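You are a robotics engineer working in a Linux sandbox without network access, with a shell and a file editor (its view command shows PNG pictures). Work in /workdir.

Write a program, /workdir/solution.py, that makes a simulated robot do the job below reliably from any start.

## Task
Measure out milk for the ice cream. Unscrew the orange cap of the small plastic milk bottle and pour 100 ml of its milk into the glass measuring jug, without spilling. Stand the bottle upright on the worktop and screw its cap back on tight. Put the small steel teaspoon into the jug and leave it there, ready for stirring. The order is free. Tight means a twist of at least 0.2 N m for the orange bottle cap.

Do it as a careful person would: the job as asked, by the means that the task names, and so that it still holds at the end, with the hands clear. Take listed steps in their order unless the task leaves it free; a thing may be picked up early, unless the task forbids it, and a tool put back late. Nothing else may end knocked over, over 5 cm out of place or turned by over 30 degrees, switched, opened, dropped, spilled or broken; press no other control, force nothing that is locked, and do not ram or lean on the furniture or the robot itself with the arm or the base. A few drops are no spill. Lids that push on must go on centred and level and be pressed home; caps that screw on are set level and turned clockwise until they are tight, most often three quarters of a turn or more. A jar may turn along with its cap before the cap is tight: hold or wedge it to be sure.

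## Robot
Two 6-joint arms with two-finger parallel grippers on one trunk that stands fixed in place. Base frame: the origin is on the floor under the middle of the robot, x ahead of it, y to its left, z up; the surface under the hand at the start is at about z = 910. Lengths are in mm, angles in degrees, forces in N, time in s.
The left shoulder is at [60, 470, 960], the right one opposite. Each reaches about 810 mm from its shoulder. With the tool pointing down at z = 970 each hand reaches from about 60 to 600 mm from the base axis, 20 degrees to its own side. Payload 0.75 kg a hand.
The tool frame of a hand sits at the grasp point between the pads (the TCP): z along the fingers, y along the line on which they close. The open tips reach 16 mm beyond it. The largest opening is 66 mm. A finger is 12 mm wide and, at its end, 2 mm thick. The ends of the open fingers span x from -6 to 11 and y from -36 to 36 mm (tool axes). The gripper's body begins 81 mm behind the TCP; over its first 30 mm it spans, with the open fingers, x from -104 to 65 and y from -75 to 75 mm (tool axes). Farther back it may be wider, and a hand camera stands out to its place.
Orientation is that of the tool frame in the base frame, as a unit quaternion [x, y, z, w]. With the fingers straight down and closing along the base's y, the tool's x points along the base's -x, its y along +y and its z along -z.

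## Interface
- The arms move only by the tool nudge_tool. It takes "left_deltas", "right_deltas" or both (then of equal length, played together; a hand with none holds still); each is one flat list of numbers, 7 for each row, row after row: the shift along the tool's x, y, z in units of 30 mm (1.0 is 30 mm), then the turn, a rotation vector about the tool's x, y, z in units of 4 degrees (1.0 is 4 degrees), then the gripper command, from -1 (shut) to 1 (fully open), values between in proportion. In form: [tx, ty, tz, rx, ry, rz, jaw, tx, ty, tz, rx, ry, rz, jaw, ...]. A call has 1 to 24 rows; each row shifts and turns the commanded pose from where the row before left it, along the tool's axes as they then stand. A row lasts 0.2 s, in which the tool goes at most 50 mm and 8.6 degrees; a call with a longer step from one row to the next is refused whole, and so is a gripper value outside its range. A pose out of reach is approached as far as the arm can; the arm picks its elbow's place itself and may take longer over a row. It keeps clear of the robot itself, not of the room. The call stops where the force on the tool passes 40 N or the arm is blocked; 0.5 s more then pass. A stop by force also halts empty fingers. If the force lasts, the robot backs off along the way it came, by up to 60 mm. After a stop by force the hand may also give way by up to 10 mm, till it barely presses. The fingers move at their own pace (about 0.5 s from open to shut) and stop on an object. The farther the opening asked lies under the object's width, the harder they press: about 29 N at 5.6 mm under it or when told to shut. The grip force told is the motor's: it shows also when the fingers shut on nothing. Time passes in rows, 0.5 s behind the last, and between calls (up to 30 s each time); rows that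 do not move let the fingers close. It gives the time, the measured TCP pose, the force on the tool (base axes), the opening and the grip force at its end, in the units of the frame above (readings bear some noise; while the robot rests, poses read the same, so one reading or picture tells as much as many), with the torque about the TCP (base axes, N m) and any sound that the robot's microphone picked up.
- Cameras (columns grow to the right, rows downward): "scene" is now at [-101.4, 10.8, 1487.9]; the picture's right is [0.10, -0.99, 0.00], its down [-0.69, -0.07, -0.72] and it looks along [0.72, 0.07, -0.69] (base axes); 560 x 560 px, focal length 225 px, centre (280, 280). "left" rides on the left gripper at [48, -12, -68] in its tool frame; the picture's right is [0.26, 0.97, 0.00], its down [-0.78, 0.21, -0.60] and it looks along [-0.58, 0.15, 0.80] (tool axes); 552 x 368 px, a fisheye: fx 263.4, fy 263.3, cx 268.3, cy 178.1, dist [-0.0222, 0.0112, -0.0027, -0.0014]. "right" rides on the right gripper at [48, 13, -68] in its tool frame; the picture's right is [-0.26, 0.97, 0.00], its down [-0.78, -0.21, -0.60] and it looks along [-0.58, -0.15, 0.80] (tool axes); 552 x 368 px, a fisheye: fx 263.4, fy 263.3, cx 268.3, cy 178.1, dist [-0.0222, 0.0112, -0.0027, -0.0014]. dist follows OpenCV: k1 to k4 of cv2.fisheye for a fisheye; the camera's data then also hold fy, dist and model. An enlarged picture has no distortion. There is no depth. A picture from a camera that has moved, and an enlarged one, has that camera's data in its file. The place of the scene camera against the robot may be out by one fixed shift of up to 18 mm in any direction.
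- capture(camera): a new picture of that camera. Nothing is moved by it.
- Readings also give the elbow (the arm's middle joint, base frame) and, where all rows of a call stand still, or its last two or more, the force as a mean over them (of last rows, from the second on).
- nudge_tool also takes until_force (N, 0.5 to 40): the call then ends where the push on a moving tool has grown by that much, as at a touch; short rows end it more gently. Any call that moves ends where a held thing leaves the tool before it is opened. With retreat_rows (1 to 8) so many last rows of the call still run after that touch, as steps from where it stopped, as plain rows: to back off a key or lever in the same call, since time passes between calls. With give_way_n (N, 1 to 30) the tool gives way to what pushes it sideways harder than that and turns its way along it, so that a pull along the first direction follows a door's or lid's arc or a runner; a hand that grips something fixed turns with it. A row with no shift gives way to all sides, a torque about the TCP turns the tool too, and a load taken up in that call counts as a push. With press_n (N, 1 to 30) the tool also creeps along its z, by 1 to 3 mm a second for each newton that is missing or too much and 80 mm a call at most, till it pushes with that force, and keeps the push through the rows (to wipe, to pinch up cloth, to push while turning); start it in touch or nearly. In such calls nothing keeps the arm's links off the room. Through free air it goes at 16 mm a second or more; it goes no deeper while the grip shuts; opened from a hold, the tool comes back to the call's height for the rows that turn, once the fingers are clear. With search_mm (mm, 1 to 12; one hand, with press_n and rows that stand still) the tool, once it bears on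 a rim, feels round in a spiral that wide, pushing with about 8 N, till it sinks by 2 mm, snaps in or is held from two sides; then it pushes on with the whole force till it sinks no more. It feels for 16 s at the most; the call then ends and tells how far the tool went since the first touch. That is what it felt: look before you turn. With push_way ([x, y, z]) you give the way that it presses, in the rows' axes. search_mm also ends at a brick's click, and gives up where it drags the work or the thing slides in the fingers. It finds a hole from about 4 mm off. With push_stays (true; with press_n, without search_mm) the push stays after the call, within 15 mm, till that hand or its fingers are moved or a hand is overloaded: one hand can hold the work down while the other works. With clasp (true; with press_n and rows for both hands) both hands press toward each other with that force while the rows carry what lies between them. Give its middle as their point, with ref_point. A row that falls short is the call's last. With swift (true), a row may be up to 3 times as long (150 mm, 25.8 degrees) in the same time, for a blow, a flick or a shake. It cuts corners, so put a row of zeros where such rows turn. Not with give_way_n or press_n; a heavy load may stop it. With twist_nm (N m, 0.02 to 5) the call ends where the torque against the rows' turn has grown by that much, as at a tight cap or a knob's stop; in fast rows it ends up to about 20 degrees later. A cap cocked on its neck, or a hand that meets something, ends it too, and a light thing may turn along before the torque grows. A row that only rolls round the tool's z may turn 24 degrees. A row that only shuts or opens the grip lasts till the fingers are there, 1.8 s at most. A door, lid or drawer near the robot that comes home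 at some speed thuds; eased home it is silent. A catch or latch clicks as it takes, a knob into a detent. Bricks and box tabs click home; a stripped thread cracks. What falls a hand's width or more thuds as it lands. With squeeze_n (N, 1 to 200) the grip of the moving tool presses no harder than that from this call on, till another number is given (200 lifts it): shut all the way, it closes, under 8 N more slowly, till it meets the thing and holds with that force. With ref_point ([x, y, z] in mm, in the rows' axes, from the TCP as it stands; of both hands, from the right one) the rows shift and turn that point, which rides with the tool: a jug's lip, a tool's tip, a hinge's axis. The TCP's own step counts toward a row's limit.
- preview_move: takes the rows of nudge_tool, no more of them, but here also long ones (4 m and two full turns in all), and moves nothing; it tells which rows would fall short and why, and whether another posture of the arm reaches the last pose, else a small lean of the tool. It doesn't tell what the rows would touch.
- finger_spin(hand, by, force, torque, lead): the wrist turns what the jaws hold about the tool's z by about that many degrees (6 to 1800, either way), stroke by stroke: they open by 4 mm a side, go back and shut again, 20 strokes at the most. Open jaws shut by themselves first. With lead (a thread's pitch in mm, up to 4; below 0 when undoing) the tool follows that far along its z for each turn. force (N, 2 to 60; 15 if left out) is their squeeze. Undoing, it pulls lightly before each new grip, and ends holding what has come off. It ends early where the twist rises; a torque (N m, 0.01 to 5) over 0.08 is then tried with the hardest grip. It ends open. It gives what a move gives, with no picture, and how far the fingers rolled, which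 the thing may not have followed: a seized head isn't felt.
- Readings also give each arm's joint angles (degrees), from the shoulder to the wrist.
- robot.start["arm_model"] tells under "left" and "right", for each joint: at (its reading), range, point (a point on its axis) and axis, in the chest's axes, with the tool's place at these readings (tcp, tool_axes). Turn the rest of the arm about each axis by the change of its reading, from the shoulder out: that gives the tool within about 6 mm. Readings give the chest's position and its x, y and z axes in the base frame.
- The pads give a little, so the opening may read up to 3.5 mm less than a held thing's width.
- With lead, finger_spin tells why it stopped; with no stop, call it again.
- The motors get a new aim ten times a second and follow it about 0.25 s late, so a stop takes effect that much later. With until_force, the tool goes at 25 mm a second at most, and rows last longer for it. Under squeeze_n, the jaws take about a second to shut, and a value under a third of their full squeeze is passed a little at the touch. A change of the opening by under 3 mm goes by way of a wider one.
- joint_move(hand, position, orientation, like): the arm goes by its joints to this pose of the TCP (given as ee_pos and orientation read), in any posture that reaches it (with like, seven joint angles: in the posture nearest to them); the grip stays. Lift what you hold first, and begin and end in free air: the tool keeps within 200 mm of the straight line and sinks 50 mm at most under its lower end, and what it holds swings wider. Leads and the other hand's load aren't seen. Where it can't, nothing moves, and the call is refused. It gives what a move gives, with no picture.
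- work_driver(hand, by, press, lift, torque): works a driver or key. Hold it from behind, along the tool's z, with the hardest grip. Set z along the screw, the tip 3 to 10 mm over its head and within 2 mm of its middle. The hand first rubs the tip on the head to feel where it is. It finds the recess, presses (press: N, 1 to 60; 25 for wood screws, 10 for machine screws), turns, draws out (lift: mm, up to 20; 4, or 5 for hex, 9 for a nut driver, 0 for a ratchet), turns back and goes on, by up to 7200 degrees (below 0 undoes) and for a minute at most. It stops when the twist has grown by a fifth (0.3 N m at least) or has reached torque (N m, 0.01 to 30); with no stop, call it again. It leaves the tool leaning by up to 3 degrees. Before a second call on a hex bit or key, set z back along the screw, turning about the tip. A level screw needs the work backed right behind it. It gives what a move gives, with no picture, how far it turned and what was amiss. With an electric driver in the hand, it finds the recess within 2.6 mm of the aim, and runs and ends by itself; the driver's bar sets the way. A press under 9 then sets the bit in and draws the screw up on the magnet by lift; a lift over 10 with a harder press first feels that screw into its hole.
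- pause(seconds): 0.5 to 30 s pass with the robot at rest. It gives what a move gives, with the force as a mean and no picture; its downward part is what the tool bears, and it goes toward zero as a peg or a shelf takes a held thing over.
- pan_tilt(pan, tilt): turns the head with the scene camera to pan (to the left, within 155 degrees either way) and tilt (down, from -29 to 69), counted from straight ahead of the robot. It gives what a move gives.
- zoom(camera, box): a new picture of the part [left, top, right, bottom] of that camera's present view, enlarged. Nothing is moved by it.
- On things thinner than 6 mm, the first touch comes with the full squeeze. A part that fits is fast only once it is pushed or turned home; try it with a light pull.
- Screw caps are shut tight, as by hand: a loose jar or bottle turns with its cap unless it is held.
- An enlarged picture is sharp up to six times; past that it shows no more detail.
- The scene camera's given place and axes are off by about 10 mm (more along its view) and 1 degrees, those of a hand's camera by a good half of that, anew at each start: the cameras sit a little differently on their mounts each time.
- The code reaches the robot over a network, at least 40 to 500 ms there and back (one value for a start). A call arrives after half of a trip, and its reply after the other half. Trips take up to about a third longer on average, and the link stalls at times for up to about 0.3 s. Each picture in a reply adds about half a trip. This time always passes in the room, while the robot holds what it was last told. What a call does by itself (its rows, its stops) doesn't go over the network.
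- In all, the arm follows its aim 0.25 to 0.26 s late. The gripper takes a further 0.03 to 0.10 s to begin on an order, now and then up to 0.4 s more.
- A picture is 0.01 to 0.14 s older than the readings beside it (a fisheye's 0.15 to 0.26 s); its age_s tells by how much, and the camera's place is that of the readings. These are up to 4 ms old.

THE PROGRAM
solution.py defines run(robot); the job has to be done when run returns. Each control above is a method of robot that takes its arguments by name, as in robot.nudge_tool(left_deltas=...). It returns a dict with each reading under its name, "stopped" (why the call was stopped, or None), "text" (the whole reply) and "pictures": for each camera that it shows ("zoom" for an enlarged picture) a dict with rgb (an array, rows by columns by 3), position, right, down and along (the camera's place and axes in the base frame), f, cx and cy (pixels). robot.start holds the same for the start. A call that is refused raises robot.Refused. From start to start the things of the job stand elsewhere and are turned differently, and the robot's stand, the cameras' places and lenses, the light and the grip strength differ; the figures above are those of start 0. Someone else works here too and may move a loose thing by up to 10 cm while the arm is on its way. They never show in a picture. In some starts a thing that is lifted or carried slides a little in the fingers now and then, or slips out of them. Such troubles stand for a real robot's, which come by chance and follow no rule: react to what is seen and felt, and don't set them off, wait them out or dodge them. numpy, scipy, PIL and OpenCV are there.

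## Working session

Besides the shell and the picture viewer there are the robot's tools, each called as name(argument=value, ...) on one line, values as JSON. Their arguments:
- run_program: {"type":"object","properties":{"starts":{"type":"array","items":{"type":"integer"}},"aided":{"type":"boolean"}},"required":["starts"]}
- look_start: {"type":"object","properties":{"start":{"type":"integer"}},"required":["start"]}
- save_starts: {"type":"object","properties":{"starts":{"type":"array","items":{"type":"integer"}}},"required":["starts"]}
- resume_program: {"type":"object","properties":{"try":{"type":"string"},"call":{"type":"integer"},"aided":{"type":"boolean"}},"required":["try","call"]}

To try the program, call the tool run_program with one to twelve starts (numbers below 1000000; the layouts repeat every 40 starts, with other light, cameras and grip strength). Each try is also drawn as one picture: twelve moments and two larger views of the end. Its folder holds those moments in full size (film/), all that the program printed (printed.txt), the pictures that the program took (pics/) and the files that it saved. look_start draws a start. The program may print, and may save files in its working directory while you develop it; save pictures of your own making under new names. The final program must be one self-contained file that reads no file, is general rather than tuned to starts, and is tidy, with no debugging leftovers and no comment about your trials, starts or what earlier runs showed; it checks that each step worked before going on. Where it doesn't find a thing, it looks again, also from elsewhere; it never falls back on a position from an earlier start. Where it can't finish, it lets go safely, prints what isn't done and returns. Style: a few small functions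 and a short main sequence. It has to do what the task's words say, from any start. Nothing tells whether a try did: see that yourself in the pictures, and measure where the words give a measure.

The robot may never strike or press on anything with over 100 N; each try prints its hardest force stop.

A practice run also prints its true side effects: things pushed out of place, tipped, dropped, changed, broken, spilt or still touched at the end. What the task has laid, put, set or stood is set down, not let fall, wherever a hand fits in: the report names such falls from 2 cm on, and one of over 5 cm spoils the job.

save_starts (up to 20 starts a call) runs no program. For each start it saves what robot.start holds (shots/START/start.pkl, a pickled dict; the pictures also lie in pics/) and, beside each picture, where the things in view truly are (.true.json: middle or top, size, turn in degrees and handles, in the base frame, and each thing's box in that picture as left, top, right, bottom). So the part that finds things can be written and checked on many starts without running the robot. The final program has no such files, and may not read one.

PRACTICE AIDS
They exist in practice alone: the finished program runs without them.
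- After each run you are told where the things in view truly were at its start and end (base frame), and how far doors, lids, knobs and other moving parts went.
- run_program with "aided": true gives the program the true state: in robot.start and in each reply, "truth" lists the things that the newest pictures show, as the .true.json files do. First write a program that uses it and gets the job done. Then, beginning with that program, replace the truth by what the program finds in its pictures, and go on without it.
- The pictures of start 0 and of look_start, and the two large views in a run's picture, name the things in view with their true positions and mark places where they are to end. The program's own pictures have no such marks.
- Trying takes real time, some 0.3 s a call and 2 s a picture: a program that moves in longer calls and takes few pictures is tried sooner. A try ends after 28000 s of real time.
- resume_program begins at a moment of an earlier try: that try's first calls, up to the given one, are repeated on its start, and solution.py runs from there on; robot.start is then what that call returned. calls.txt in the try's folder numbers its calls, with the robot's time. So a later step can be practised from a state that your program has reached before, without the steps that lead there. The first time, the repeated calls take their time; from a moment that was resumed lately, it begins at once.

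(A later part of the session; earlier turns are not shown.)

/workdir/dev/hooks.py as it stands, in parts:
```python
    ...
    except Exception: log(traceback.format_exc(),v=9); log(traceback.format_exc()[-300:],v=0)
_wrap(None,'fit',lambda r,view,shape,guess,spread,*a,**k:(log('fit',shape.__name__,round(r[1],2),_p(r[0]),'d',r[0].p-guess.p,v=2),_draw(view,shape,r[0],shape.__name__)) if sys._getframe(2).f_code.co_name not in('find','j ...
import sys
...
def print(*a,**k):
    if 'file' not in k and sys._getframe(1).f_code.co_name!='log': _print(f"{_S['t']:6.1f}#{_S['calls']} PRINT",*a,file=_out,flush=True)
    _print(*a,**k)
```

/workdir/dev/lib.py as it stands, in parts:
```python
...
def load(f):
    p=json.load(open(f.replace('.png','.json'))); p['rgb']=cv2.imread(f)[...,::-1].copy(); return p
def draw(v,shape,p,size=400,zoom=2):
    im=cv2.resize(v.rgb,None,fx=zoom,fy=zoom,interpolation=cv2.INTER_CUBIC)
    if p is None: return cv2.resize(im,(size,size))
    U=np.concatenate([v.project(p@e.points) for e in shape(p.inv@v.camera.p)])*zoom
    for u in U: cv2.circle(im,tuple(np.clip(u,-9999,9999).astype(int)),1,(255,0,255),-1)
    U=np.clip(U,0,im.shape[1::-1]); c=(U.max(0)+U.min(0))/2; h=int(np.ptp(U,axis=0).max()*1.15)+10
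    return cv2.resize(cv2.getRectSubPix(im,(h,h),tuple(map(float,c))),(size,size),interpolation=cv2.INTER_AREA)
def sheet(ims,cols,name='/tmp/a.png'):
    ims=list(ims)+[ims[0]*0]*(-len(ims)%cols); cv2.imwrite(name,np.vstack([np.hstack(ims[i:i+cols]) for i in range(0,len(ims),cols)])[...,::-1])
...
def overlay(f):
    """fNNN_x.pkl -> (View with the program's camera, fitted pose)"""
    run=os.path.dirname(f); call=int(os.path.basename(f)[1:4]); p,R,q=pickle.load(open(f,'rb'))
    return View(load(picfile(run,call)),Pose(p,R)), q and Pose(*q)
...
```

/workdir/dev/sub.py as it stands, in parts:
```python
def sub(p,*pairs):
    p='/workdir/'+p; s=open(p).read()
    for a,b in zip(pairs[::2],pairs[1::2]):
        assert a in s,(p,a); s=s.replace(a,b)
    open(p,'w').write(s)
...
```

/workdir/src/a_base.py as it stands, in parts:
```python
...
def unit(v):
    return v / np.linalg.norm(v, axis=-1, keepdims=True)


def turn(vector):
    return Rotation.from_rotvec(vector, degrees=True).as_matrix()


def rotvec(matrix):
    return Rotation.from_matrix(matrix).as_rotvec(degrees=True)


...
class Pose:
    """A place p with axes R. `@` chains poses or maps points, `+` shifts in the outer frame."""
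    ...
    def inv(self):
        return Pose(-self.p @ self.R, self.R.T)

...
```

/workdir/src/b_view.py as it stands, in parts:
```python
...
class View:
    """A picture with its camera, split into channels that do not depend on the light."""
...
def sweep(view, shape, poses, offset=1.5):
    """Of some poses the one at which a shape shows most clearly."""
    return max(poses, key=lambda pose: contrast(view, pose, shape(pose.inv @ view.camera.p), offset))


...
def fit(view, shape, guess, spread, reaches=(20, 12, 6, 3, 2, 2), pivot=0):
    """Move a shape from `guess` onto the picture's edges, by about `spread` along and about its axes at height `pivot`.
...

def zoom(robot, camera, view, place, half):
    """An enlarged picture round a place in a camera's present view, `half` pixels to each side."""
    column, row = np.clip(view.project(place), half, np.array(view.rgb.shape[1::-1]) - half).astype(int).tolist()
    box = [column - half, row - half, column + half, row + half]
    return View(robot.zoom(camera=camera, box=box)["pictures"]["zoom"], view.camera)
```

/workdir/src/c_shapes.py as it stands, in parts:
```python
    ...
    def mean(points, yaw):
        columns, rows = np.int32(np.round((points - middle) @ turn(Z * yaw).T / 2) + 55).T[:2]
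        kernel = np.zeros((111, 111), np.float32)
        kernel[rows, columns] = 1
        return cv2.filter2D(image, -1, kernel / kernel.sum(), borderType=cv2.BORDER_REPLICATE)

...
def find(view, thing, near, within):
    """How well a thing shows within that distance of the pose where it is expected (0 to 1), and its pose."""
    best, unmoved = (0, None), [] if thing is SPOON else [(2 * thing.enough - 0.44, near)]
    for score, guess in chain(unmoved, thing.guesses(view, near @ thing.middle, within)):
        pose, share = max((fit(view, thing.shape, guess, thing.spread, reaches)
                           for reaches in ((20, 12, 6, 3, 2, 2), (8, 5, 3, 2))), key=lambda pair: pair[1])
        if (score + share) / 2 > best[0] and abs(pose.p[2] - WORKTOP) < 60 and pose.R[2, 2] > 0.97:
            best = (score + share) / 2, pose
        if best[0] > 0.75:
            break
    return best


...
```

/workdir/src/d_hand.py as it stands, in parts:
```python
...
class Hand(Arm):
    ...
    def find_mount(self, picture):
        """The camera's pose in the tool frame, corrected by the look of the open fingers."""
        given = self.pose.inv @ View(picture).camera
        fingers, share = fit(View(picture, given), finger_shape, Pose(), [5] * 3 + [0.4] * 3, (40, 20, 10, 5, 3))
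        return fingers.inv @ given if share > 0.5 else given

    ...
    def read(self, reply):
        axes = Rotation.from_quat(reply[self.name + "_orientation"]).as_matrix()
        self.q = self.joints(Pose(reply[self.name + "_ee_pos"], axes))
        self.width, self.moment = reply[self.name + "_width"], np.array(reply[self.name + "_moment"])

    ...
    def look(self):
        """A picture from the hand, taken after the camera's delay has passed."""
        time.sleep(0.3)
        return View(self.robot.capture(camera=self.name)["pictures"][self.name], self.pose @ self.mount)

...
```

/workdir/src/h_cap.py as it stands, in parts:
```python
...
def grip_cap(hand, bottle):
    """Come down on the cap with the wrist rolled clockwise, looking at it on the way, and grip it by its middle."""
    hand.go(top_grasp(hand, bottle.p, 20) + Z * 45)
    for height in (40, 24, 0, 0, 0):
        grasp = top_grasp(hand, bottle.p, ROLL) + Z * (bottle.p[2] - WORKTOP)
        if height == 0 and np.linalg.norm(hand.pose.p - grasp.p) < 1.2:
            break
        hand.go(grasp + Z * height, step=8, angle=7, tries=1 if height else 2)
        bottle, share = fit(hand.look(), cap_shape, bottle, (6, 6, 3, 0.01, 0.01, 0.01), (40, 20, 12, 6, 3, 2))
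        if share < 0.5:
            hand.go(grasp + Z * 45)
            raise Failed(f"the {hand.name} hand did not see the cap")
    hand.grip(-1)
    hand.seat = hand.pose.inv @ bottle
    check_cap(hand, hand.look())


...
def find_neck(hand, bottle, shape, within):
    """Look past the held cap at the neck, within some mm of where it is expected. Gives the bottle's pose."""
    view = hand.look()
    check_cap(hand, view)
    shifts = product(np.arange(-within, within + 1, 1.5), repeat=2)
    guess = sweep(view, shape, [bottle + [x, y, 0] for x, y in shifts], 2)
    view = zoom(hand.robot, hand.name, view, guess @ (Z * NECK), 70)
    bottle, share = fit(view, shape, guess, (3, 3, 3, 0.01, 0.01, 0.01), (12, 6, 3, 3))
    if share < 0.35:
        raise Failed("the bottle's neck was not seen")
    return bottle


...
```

View /tmp/a.png

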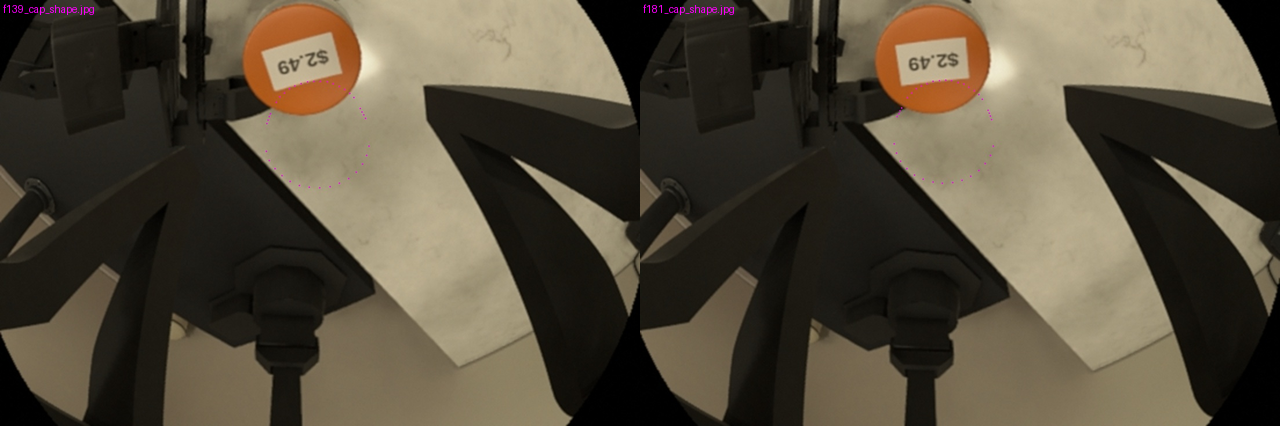

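```bash
cd /workdir/runs/055_start181 && grep -E " r slack|cap_shape" log.txt | cut -c1-130; grep -B1 -A1 " r slack" log.txt | grep -v slack | grep "find bottle" | cut -c1-100 | head -4;  grep -E " r p=" log.txt | head -8 | cut -c1-130; cd ..; for r in 05[015]_start*; do echo -n "$r "; grep -m1 "fit cap_shape" $r/log.txt | sed 's/.*cap_shape//; s/\[.*d \[/ d [/' | tr '\n' ' '; echo; done | column -c 200
```

```text
  89.7#59 r slack [-0.  -0.5 -0.4 -0.1 -0.  -0.4] [ 474.7 -111.3]
  91.6#62 r slack [-0.  -0.7 -0.5  0.  -0.3 -0.6] [ 474.8 -109.9]
  93.7#64 r slack [-0.  -0.6 -0.8  0.7 -0.1 -1. ] [ 475.  -112.6]
  96.2#67 r slack [-0.  -0.6 -1.   1.  -0.2 -1.2] [ 475.  -112.8]
  99.3#71 r slack [-0.  -0.6 -1.1  1.2 -0.3 -1.4] [ 474.8 -112.6]
 151.2#111 r slack [-0.1  0.9 -0.4  1.9 -0.8 -1.6] [ 327.8 -122. ]
 157.5#113 r slack [ 1.7  0.   1.2  2.1 -1.9 -0.7] [ 328.8 -130.1]
 193.6#139 fit cap_shape 0.11 [ 330.9 -131.2  910.2] r[-0.   0.   0.9] d [1.3 0.6 0.2]
 220.7#153 r slack [ 1.8 -0.1  1.1  1.7 -1.7 -0.6] [ 314.9 -114.7]
 227.0#155 r slack [ 3.  -1.3  2.7  2.5 -1.9  0. ] [ 314.9 -124.9]
 262.9#181 fit cap_shape 0.13 [ 314.1 -125.8  910.4] r[-0. -0.  1.] d [-1.6  0.4  0.4]
 290.0#195 r slack [ 3.2 -1.5  2.6  1.9 -1.5  0.2] [ 303.5 -116.7]
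 295.6#197 r slack [ 4.  -2.7  4.4  2.  -2.2  0.7] [ 307.2 -127.2]
 331.5#223 fit cap_shape 0.11 [ 306.  -129.5  910.5] r[ 0.  -0.   0.3] d [-2.1 -1.2  0.5]
 358.8#237 r slack [ 4.  -2.8  4.4  1.7 -2.1  0.8] [ 298.5 -121. ]
 364.8#239 r slack [ 4.7 -3.9  5.9  1.9 -2.5  0.9] [ 301.2 -129.5]
 398.8#263 fit cap_shape 0.11 [ 298.4 -130.8  910.5] r[ 0.  -0.   0.5] d [-3.6 -0.6  0.5]
  89.7#59 find bottle 0.81 [ 475.6 -113.5  902.2] r[-0.2 -0.5 -0.4] 
  89.7#60 find bottle 0.78 [ 498.3 -113.9  905.6] r[ 0.2  0.3 -0.5] 
  91.6#62 find bottle 0.81 [ 476.9 -110.2  909.9] r[ 0.3 -0.9 -0.5] 
  93.7#64 find bottle 0.8 [ 474.1 -111.8  909. ] r[ 0.  -0.8 -0.4] 
  86.8#56 r p=[ 332.9 -162.1 1162.7] dp=[-2.8  0.8  2.7] dR=[-0.1 -0.1 -0.1] q=[ 71 -17 119 -84  52  95] F=[0.6, 2.4, 7.5] M=[-0.0
  88.9#57 r p=[ 333.7 -162.3 1012.2] dp=[-2.   0.6 -1.1] dR=[-0.3  0.1  1. ] q=[  70   -3  137 -109   54  136] F=[0.5, 2.8, 6.8] M
  89.7#58 r p=[ 333.8 -162.1 1012.1] dp=[-1.9  0.8 -1.2] dR=[-0.1  0.1  1. ] q=[  70   -3  137 -109   55  136] F=[0.3, 1.8, 6.2] M
  91.6#61 r p=[ 323.1 -168.6 1008.8] dp=[ 5.3 -3.7 -4.5] dR=[-0.2  0.5 -0.6] q=[  72   -3  139 -108   56  137] F=[6.6, 12.6, -4.8]
  93.7#63 r p=[ 383.5 -141.   997.5] dp=[ 0.9  0.5 -1.3] dR=[-0.2  0.2 -0.3] q=[  63    6  130 -117   50  141] F=[-7.7, -11.4, 1.3
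  95.4#65 r p=[ 417.8 -131.8  987.7] dp=[-0.9  0.3 -2.8] dR=[-0.4  0.1 -0.1] q=[  58   11  125 -123   47  143] F=[-8.4, -10.6, 2.3
  96.2#66 r p=[ 419.  -131.6  990.3] dp=[ 0.3  0.4 -0.2] dR=[-0.2  0.3 -0. ] q=[  58   11  125 -123   47  143] F=[-3.2, -1.1, -10.
  97.7#68 r p=[ 438.  -126.5  986.7] dp=[ 0.4 -0.8  0.3] dR=[0.2 0.3 0.2] q=[  55   14  122 -125   45  144] F=[-11.2, -10.9, 2.3] bash: column: command not found
```

```bash
cd /workdir && ls runs/055_start181/pics | head -8; sed -n 1,60p dev/lib.py | cut -c1-200
```

```text
000_left.json
000_left.png
000_right.json
000_right.png
000_scene.json
000_scene.png
002_scene.json
002_scene.png
import glob,json,pickle,os,sys
for _f in sorted(glob.glob('/workdir/src/[a-c]_*.py')): exec(open(_f).read())
np.set_printoptions(precision=2,suppress=True,linewidth=200)
def load(f):
    p=json.load(open(f.replace('.png','.json'))); p['rgb']=cv2.imread(f)[...,::-1].copy(); return p
def draw(v,shape,p,size=400,zoom=2):
    im=cv2.resize(v.rgb,None,fx=zoom,fy=zoom,interpolation=cv2.INTER_CUBIC)
    if p is None: return cv2.resize(im,(size,size))
    U=np.concatenate([v.project(p@e.points) for e in shape(p.inv@v.camera.p)])*zoom
    for u in U: cv2.circle(im,tuple(np.clip(u,-9999,9999).astype(int)),1,(255,0,255),-1)
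    U=np.clip(U,0,im.shape[1::-1]); c=(U.max(0)+U.min(0))/2; h=int(np.ptp(U,axis=0).max()*1.15)+10
    return cv2.resize(cv2.getRectSubPix(im,(h,h),tuple(map(float,c))),(size,size),interpolation=cv2.INTER_AREA)
def sheet(ims,cols,name='/tmp/a.png'):
    ims=list(ims)+[ims[0]*0]*(-len(ims)%cols); cv2.imwrite(name,np.vstack([np.hstack(ims[i:i+cols]) for i in range(0,len(ims),cols)])[...,::-1])
def true_pose(t):
    n=t['name']; return standing(t['centre'],t['yaw']).moved([24 if 'jug' in n else -70 if 'spoon' in n else 0,0,0])
NAMES={'teaspoon':SPOON,'glass measuring jug':JUG,'small milk bottle':BOTTLE}
def picfile(run,call):
    calls=[int(l.split()[0]) for l in open(f'{run}/calls.txt') if l.split()[-1] in('capture','zoom')]
    pics=sorted(f for f in glob.glob(f'{run}/pics/*.png') if not os.path.basename(f).startswith('000'))
    return pics[-len(calls):][max(i for i,c in enumerate(calls) if c<=call)] if len(pics)>=len(calls) else None
def overlay(f):
    """fNNN_x.pkl -> (View with the program's camera, fitted pose)"""
    run=os.path.dirname(f); call=int(os.path.basename(f)[1:4]); p,R,q=pickle.load(open(f,'rb'))
    return View(load(picfile(run,call)),Pose(p,R)), q and Pose(*q)
def plot(xs,curves,size=(700,420),lo=-1,hi=1):
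    im=np.full((size[1],size[0],3),255,np.uint8); cols=[(0,0,0),(200,0,0),(0,150,0),(0,0,220),(200,140,0),(160,0,160),(0,160,160),(120,120,120)]
    px=lambda x:(np.asarray(x)-xs[0])/(xs[-1]-xs[0])*size[0]; py=lambda y:(hi-np.asarray(y))/(hi-lo)*size[1]
    for x in range(int(xs[0])+1,int(xs[-1])+1,2): cv2.line(im,(int(px(x)),0),(int(px(x)),size[1]),(225,225,225)); cv2.putText(im,str(x),(int(px(x)),size[1]-4),0,.4,(0,0,0))
    cv2.line(im,(0,int(py(0))),(size[0],int(py(0))),(150,150,150))
    for k,c in enumerate(curves): cv2.polylines(im,[np.int32(np.c_[px(xs),py(c)])],False,cols[k%8],1,cv2.LINE_AA)
    return im
```

```bash
cd /workdir && cat > dev/mnt.py <<'E'
exec(open('/workdir/dev/lib.py').read())
rows=[];ims=[]
for r in sorted(glob.glob('runs/05[015]_start*'))+sorted(glob.glob('runs/042_start*')):
  for n in('left','right'):
    p=load(f'{r}/pics/000_{n}.png'); v=View(p); nominal=Pose([48,-12 if n=='left' else 13,-68],(Pose(R=turn(Y*180)).inv@v.camera).R)
    f,s=fit(View(p,nominal),finger_shape,Pose(),[5]*3+[0.4]*3,(40,20,10,5,3))
    rows.append((s,r[5:],n,f.p,rotvec(f.R)))
    if r.endswith('181'): ims.append(cv2.resize(draw(View(p,nominal),finger_shape,f,700),(700,700)))
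P=np.array([np.r_[x[3],x[4]] for x in rows]); print(P.mean(0),P.std(0))
for x in sorted(rows,key=lambda x:x[0])[:5]+[x for x in rows if '181' in x[1]]: print(x)
sheet(ims,2)
E
python3 dev/mnt.py; cd runs; for r in 05[015]_start*; do echo -n "${r#*start}:"; grep -m1 "fit cap_shape" $r/log.txt | sed 's/.*cap_shape//; s/\[.*d \[/ d [/' | tr '\n' ' '; done; echo;  for r in 05[015]_start*; do echo -n "${r#*start}:"; grep -B60 -m1 "fit cap_shape" $r/log.txt | grep -c slack >/dev/null; h=$(grep -m1 "capseat" $r/log.txt | awk '{print $2}'); grep " $h slack" $r/log.txt | tail -1 | sed 's/.*slack//; s/\] \[.*/]/' | tr '\n' ' '; done
```

```text
[ 0.83  1.04  1.25 -0.01  0.21  0.06] [4.86 3.52 5.87 0.29 0.26 0.32]
(np.float64(0.8055555555555556), '042_start135', 'left', array([ 2.  , -1.91, -5.43]), array([ 0.35, -0.3 ,  0.22]))
(np.float64(0.8333333333333334), '042_start110', 'left', array([-2.96,  2.64,  3.65]), array([0.29, 0.1 , 0.06]))
(np.float64(0.8611111111111112), '051_start150', 'left', array([4.31, 1.7 , 4.55]), array([0.03, 0.26, 0.4 ]))
(np.float64(0.875), '051_start143', 'left', array([0.84, 3.27, 3.43]), array([0.44, 0.61, 0.03]))
(np.float64(0.9027777777777778), '042_start115', 'left', array([-2.4 ,  5.01,  7.27]), array([-0.4 ,  0.51,  0.63]))
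(np.float64(0.9583333333333334), '055_start181', 'left', array([3.56, 1.24, 2.47]), array([0.09, 0.64, 0.48]))
(np.float64(1.0), '055_start181', 'right', array([ 16.93,   3.32, -10.14]), array([ 0.26,  0.44, -0.09]))
121: 0.53  d [-4.1  5.7  2.7] 124: 1.0  d [-3.6 -7.9 -1.1] 125: 1.0  d [-1.5 -7.  -1.1] 127: 0.97  d [-2.9 -8.5 -0.9] 128: 0.84  d [-2.2 -6.8  2.6] 129: 0.97  d [-2.6 -9.8 -0.7] 131: 0.92  d [-1.6 -7.  -0.8] 133: 0.92  d [ -1.5 -12.7  -1.7] 140: 0.87  d [0.2 7.6 1.1] 142: 0.92  d [-2.5 -9.8 -3.4] 143: 0.92  d [-1.9  3.9  4.6] 146: 0.89  d [-2.1  4.3  0.9] 150: 0.87  d [-0.5  4.3  2.1] 161: 0.74  d [-3.1  5.1  4.7] 167: 0.89  d [-1.4 -8.2  1.3] 171: 0.92  d [-0.3 -5.7 -0.1] 160: 0.97  d [-0.3 -5.7  0.4] 162: 0.68  d [-2.1 -6.7  0.3] 163: 0.89  d [-1.7 -6.4 -1. ] 166: 0.95  d [-2.2 -9.3 -2.2] 170: 0.84  d [-2.4 -7.7 -0.5] 172: 0.92  d [-1.8 -6.8 -0.2] 174: 0.95  d [-1.3 -6.2  1.2] 176: 0.95  d [-1.  -5.8 -1.4] 177: 0.97  d [-1.3 -6.1  0.4] 178: 0.84  d [-2.4 -4.7 -0.3] 179: 0.92  d [-0.9 -6.1 -0.6] 181: 0.11  d [1.3 0.6 0.2] 
121: [-1.1 -0.4 -1.  -0.2  0.7 -1.6] 124: [-1.4  0.8 -1.9 -3.8 -2.  -2. ] 125: [-0.9  0.9 -1.9 -3.3 -0.5  0.5] 127: [-1.4  0.7 -1.9  2.   0.4 -2.4] 128: [-0.5  0.6 -1.2 -1.7  2.2 -1.6] 129: [-0.5  0.6 -2.   0.8  1.6 -0.4] 131: [-0.9  0.5 -1.7  3.9  2.7  0.9] 133: [-0.5  0.6 -1.6  0.6  0.6  1.4] 140: [-0.4  0.  -0.8 -1.9 -0.7  2.9] 142: [-0.2  0.6 -1.7  2.2  1.9  2.6] 143: [-0.8 -0.4 -0.9  2.6  1.3 -0.1] 146: [-1.4  0.8 -1.1  1.7  0.7 -2.6] 150: [-0.7  0.3 -0.9 -4.4 -1.1  1.4] 161: [-0.9 -0.4 -0.9 -0.6  0.5 -1.9] 167: [-0.8  0.1 -1.1  1.8  0.1 -2.1] 171: [-0.2  0.3 -1.2  3.9  2.4  1.2] 160: [-0.7  0.2 -0.6 -1.8 -2.6 -0.5] 162: [-0.3 -0.2 -0.4  4.4 -0.5 -1.3] 163: [-0.3  0.5 -1.5  2.9  0.5  1. ] 166: [-0.5  1.  -1.8 -2.  -1.   0.2] 170: [-0.6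  0.4 -1.2 -2.7  0.2 -2.2] 172: [-0.3  0.4 -1.4  2.   0.5  1.2] 174: [-0.6 -0.1 -0.8  1.6  1.3 -2.2] 176: [-0.3  0.4 -0.9 -1.1  2.1 -0.8] 177: [-0.3  0.1 -1.2  4.3 -0.3  1.5] 178: [-0.4  0.9 -2.  -1.2  2.6  4.3] 179: [-0.2  0.5 -1.6  1.3  0.1  4.8] 181:
```

```bash
cd /workdir && cat > dev/mnt.py <<'E'
exec(open('/workdir/dev/lib.py').read())
for r in ['runs/055_start181','runs/055_start179','runs/055_start160','runs/051_start142']:
  for n in('right',):
    p=load(f'{r}/pics/000_{n}.png'); v=View(p); T=Pose([300,-470 if n=='right' else 470,1158.4],turn(Y*180)); given=T.inv@v.camera
    f,s=fit(View(p,given),finger_shape,Pose(),[5]*3+[0.4]*3,(40,20,10,5,3))
    print(r,p['f'],p['cx'],p['cy'],given.p,s,f.p,rotvec(f.R))
E
python3 dev/mnt.py; grep -n "finger" dev/*.py | cut -c1-100 | head; cd runs/055_start181; awk '$1+0>145 && $1+0<195' log.txt | grep -E " r |find" | cut -c1-135
```

```text
runs/055_start181 263.4 268.3 178.1 [ 49.2  13.4 -66. ] 0.4583333333333333 [ 17.25   3.85 -11.73] [ 0.27  0.23 -0.06]
runs/055_start179 263.4 268.3 178.1 [ 46.8  12.2 -68.4] 0.9861111111111112 [-5.13 -1.39  0.7 ] [-0.1  -0.21  0.27]
runs/055_start160 263.4 268.3 178.1 [ 46.9  13.  -68.5] 1.0 [  2.77   6.   -10.3 ] [-0.38 -0.24  0.41]
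runs/051_start142 263.4 268.3 178.1 [ 46.7  12.7 -68.5] 0.9861111111111112 [-0.24  5.22 -0.8 ] [ 0.18  0.13 -0.84]
dev/mnt.py:5:    f,s=fit(View(p,given),finger_shape,Pose(),[5]*3+[0.4]*3,(40,20,10,5,3))
 146.6#108 r p=[ 203.5 -202.2 1159.9] dp=[-4.9  0.5 -0.1] dR=[0.1 0.2 0.3] q=[ 98 -35 132 -78  68  91] F=[3.3, 2.2, -9.2] M=[0.11, -0.0
 150.2#109 r p=[ 231.  -143.8 1169.3] dp=[-3.6  2.2  9.3] dR=[ 1.8 -1.3  1. ] q=[ 63   5  64  -1 111  52] F=[-8.8, -14.8, -15.2] M=[0.2
 151.2#110 r p=[ 230.8 -144.6 1140.5] dp=[-3.8  1.5  3.5] dR=[ 0.6 -0.4  1. ] q=[ 62   4  71  -1 106  52] F=[7.6, 17.4, 11.3] M=[-0.38,
 151.2#111 find bottle 0.68 [ 330.2 -123.9  927. ] r[ 1.  -0.1  0. ] 
 151.2#111 r slack [-0.1  0.9 -0.4  1.9 -0.8 -1.6] [ 327.8 -122. ]
 157.5#112 r p=[ 330.6 -227.3 1137.9] dp=[-0.9  0.   0.9] dR=[ 0.5  0.1 -0.3] q=[ 42   2  72  -1 106 -49] F=[-11.7, -9.2, -13.0] M=[0.1
 157.5#113 find bottle 0.64 [ 339.3 -140.6  912.1] r[-0.3  0.3  0. ] 
 157.5#113 r slack [ 1.7  0.   1.2  2.1 -1.9 -0.7] [ 328.8 -130.1]
 157.5#114 find bottle 0.69 [ 357.5 -127.6  907.6] r[-0.1 -0.4  0.2] 
 168.4#118 find bottle 0.78 [ 361.8 -139.1  923.1] r[-0.6 -0.4  0.2] 
 169.9#120 find bottle 0.78 [ 357.3 -139.   909. ] r[0.4 0.3 0.2] 
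 172.2#122 find bottle 0.77 [ 355.5 -137.9  910.8] r[0.3 0.5 0.3] 
 175.4#126 find bottle 0.72 [ 355.2 -137.8  909.4] r[0.4 0.5 0.3] 
 178.5#130 find bottle 0.71 [ 354.8 -137.4  908.6] r[0.5 0.6 0.4] 
 188.7#137 r p=[ 330.4 -129.9 1134.9] dp=[ 0.8  2.  -2.1] dR=[-0.5  0.3  0.3] q=[ 50  20  47  -2 115  21] F=[-13.9, -18.4, -16.1] M=[0.
 193.6#138 r p=[ 327.1 -132.1 1133.5] dp=[-2.5 -0.3  1.5] dR=[-0.1 -0.1  0.4] q=[ 50  18  50  -2 113 161] F=[2.5, 2.2, -1.7] M=[-0.05, 
```

View /tmp/a.png

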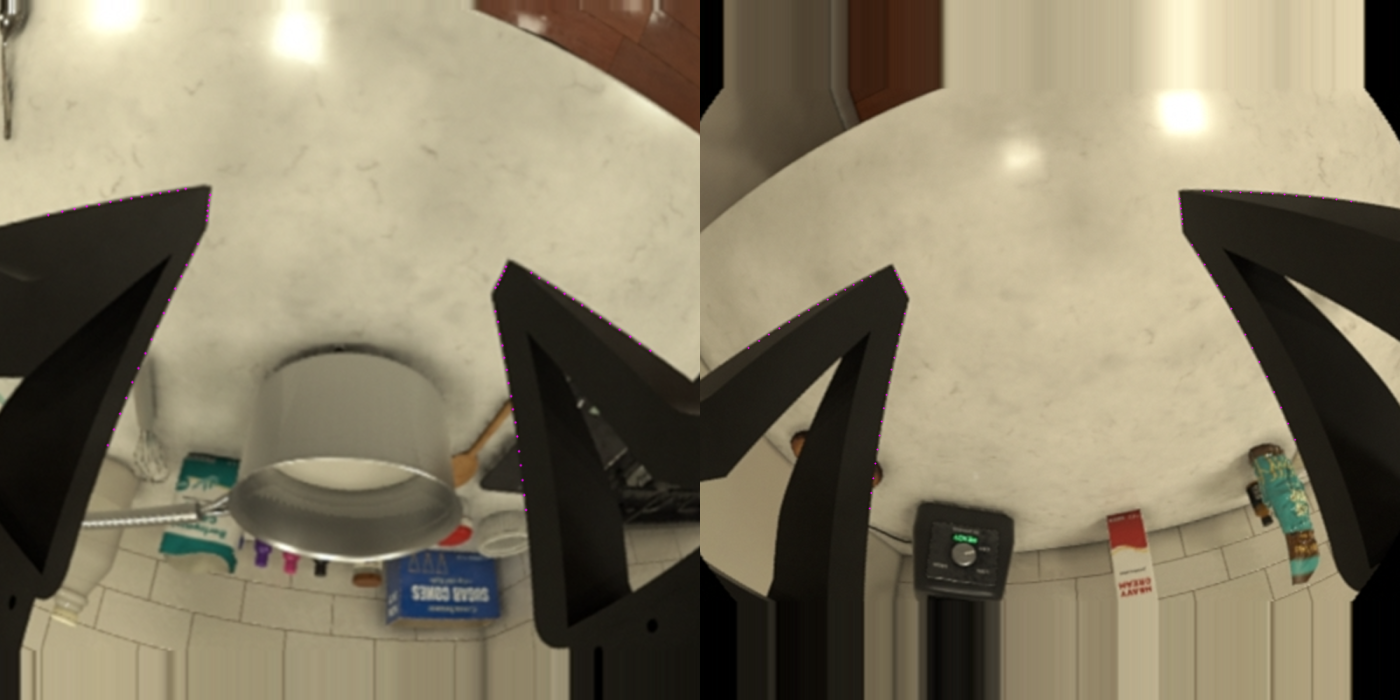

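```bash
cd /workdir && cat > dev/mnt.py <<'E'
exec(open('/workdir/dev/lib.py').read())
import time
rng=np.random.default_rng(0)
def A(v): return fit(v,finger_shape,Pose(),[5]*3+[0.4]*3,(40,20,10,5,3))
def B(v): return fit(v,finger_shape,Pose(),[8]*3+[0.4]*3,(80,60,40,40,20,20,10,5,3))
def C(v): return max((fit(v,finger_shape,Pose(s),[6]*3+[0.4]*3,(40,40,20,10,5,3)) for s in product((-8,8),repeat=3)),key=lambda p:p[1])
def D(v):
    g=sweep(v,finger_shape,[Pose(s) for s in product(range(-21,22,3),repeat=3)],8)
    return fit(v,finger_shape,g,[5]*3+[0.4]*3,(20,10,5,3))
res={k:[] for k in 'ABC'}
for r in sorted(glob.glob('runs/05[015]_start*'))+sorted(glob.glob('runs/042_start*')):
  for n in('left','right'):
    p=load(f'{r}/pics/000_{n}.png'); v=View(p); nominal=Pose([48,-12 if n=='left' else 13,-68],(Pose(R=turn(Y*180)).inv@v.camera).R)
    f,s=A(View(p,nominal)); true=f.inv@nominal
    for k in range(2):
        d=unit(rng.normal(size=3))*rng.uniform(12,28); v.camera=Pose(true.p+d,nominal.R)
        for m in res:
            g,t=globals()[m](v); res[m].append((np.linalg.norm((g.inv@v.camera).p-true.p),t))
for m,x in res.items(): x=np.array(x); print(m,len(x),(x[:,0]>1.5).sum(),np.sort(x[:,0])[-5:],np.median(x[:,0]),x[:,1].min())
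E
time python3 dev/mnt.py
cat > dev/capt.py <<'E'
exec(open('/workdir/dev/lib.py').read())
rng=np.random.default_rng(0); out=[]
for r in sorted(glob.glob('runs/05[015]_start*')):
    fs=sorted(glob.glob(r+'/f???_cap_shape.pkl'))
    for f in fs[:1]+fs[-1:]:
        v,p=overlay(f)
        if '181' in r: near=p
        else: near=p+np.r_[unit(rng.normal(size=2))*rng.uniform(0,28),rng.normal()*3]
        g=sweep(v,cap_shape,[near+[x,y,0] for x,y in product(range(-28,29,4),repeat=2)],8)
        b,s=fit(v,cap_shape,g,(6,6,3,.01,.01,.01),(20,12,6,3,2))
        out.append((np.linalg.norm(b.p-p.p),s,f[5:25]))
print(np.median([o[0] for o in out]),*sorted(out)[-7:],min(o[1] for o in out),sep='\n')
E
time python3 dev/capt.py
```

```text
A 136 43 [30.39 30.42 31.86 32.02 33.94] 0.04368343975099382 0.013888888888888888
B 136 6 [29.49 29.84 33.03 33.08 33.7 ] 0.014057623285173064 0.37681159420289856
C 136 1 [ 0.09  0.16  0.18  0.39 26.5 ] 0.019587685660240408 0.4647887323943662
0.0417253466831078
(np.float64(1.3935527101764125), np.float64(0.7894736842105263), '051_start146/f240_ca')
(np.float64(1.453466348831502), np.float64(0.8947368421052632), '050_start129/f118_ca')
(np.float64(1.6204607032592897), np.float64(0.7631578947368421), '050_start131/f162_ca')
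(np.float64(3.8044710725364723), np.float64(0.8421052631578947), '050_start121/f118_ca')
(np.float64(7.802632719549119), np.float64(0.8157894736842105), '050_start121/f123_ca')
(np.float64(32.74715397712222), np.float64(0.2894736842105263), '055_start181/f139_ca')
(np.float64(34.949162592100706), np.float64(0.8947368421052632), '055_start181/f263_ca')
0.2894736842105263
real	1m29.727s
user	1m29.144s
sys	0m0.168s

real	0m29.248s
user	0m29.190s
sys	0m0.112s
```

```bash
cd /workdir && python3 - <<'E'
exec(open('dev/sub.py').read())
sub('src/d_hand.py','''        fingers, share = fit(View(picture, given), finger_shape, Pose(), [5] * 3 + [0.4] * 3, (40, 20, 10, 5, 3))
''','''        view = View(picture, given)
        fingers, share = best_fit(fit(view, finger_shape, Pose(shift), [6] * 3 + [0.4] * 3, (40, 40, 20, 10, 5, 3))
                                  for shift in product((-10, 0, 10), repeat=3))
''')
sub('src/b_view.py','''def zoom(robot,''','''def best_fit(fits):
    return max(fits, key=lambda pair: pair[1])


def shifted(pose, within, step):
    """A pose at each place of a level grid around it."""
    line = np.arange(-within, within + step / 2, step)
    return [pose + [x, y, 0] for x, y in product(line, line)]


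def zoom(robot,''')
sub('src/c_shapes.py','''        pose, share = max((fit(view, thing.shape, guess, thing.spread, reaches)
                           for reaches in ((20, 12, 6, 3, 2, 2), (8, 5, 3, 2))), key=lambda pair: pair[1])
''','''        pose, share = best_fit(fit(view, thing.shape, guess, thing.spread, reaches)
                               for reaches in ((20, 12, 6, 3, 2, 2), (8, 5, 3, 2)))
''')
sub('src/h_cap.py','''        bottle, share = fit(hand.look(), cap_shape, bottle, (6, 6, 3, 0.01, 0.01, 0.01), (40, 20, 12, 6, 3, 2))
''','''        view = hand.look()
        guess = sweep(view, cap_shape, shifted(bottle, height, 4), 8)
        bottle, share = fit(view, cap_shape, guess, (6, 6, 3, 0.01, 0.01, 0.01), (40, 20, 12, 6, 3, 2))
''','''    shifts = product(np.arange(-within, within + 1, 1.5), repeat=2)
    guess = sweep(view, shape, [bottle + [x, y, 0] for x, y in shifts], 2)
''','''    guess = sweep(view, shape, shifted(bottle, within, 1.5), 2)
''')
E
sed -i 's/range(-28,29,4)/range(-40,41,4)/; s/(20,12,6,3,2))/(40,20,12,6,3,2))/; s/fs\[:1\]+fs\[-1:\]/fs[:2]/' dev/capt.py; python3 dev/capt.py
sed -i "s/not in('find','jug_guesses','find_mount','<genexpr>')/not in('find','jug_guesses','find_mount','<genexpr>')/" dev/hooks.py
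dev/b.sh && timeout 400 python3 dev/dry.py - "[0]"; dev/b.sh 0
```

```text
0.045144038937603465
(np.float64(1.3855347108369709), np.float64(0.8947368421052632), '050_start127/f211_ca')
(np.float64(1.393555538959574), np.float64(0.7894736842105263), '051_start146/f240_ca')
(np.float64(1.4534666296611969), np.float64(0.8947368421052632), '050_start129/f118_ca')
(np.float64(3.8043559025715017), np.float64(0.8421052631578947), '050_start121/f118_ca')
(np.float64(8.035475506497287), np.float64(0.8157894736842105), '050_start121/f120_ca')
(np.float64(32.76644403283527), np.float64(0.2894736842105263), '055_start181/f139_ca')
(np.float64(32.86567855163964), np.float64(0.2894736842105263), '055_start181/f181_ca')
0.2894736842105263
The jug holds 96 ml.
All done.
0 134 350 {'arms': '13@screw_on'} 
```

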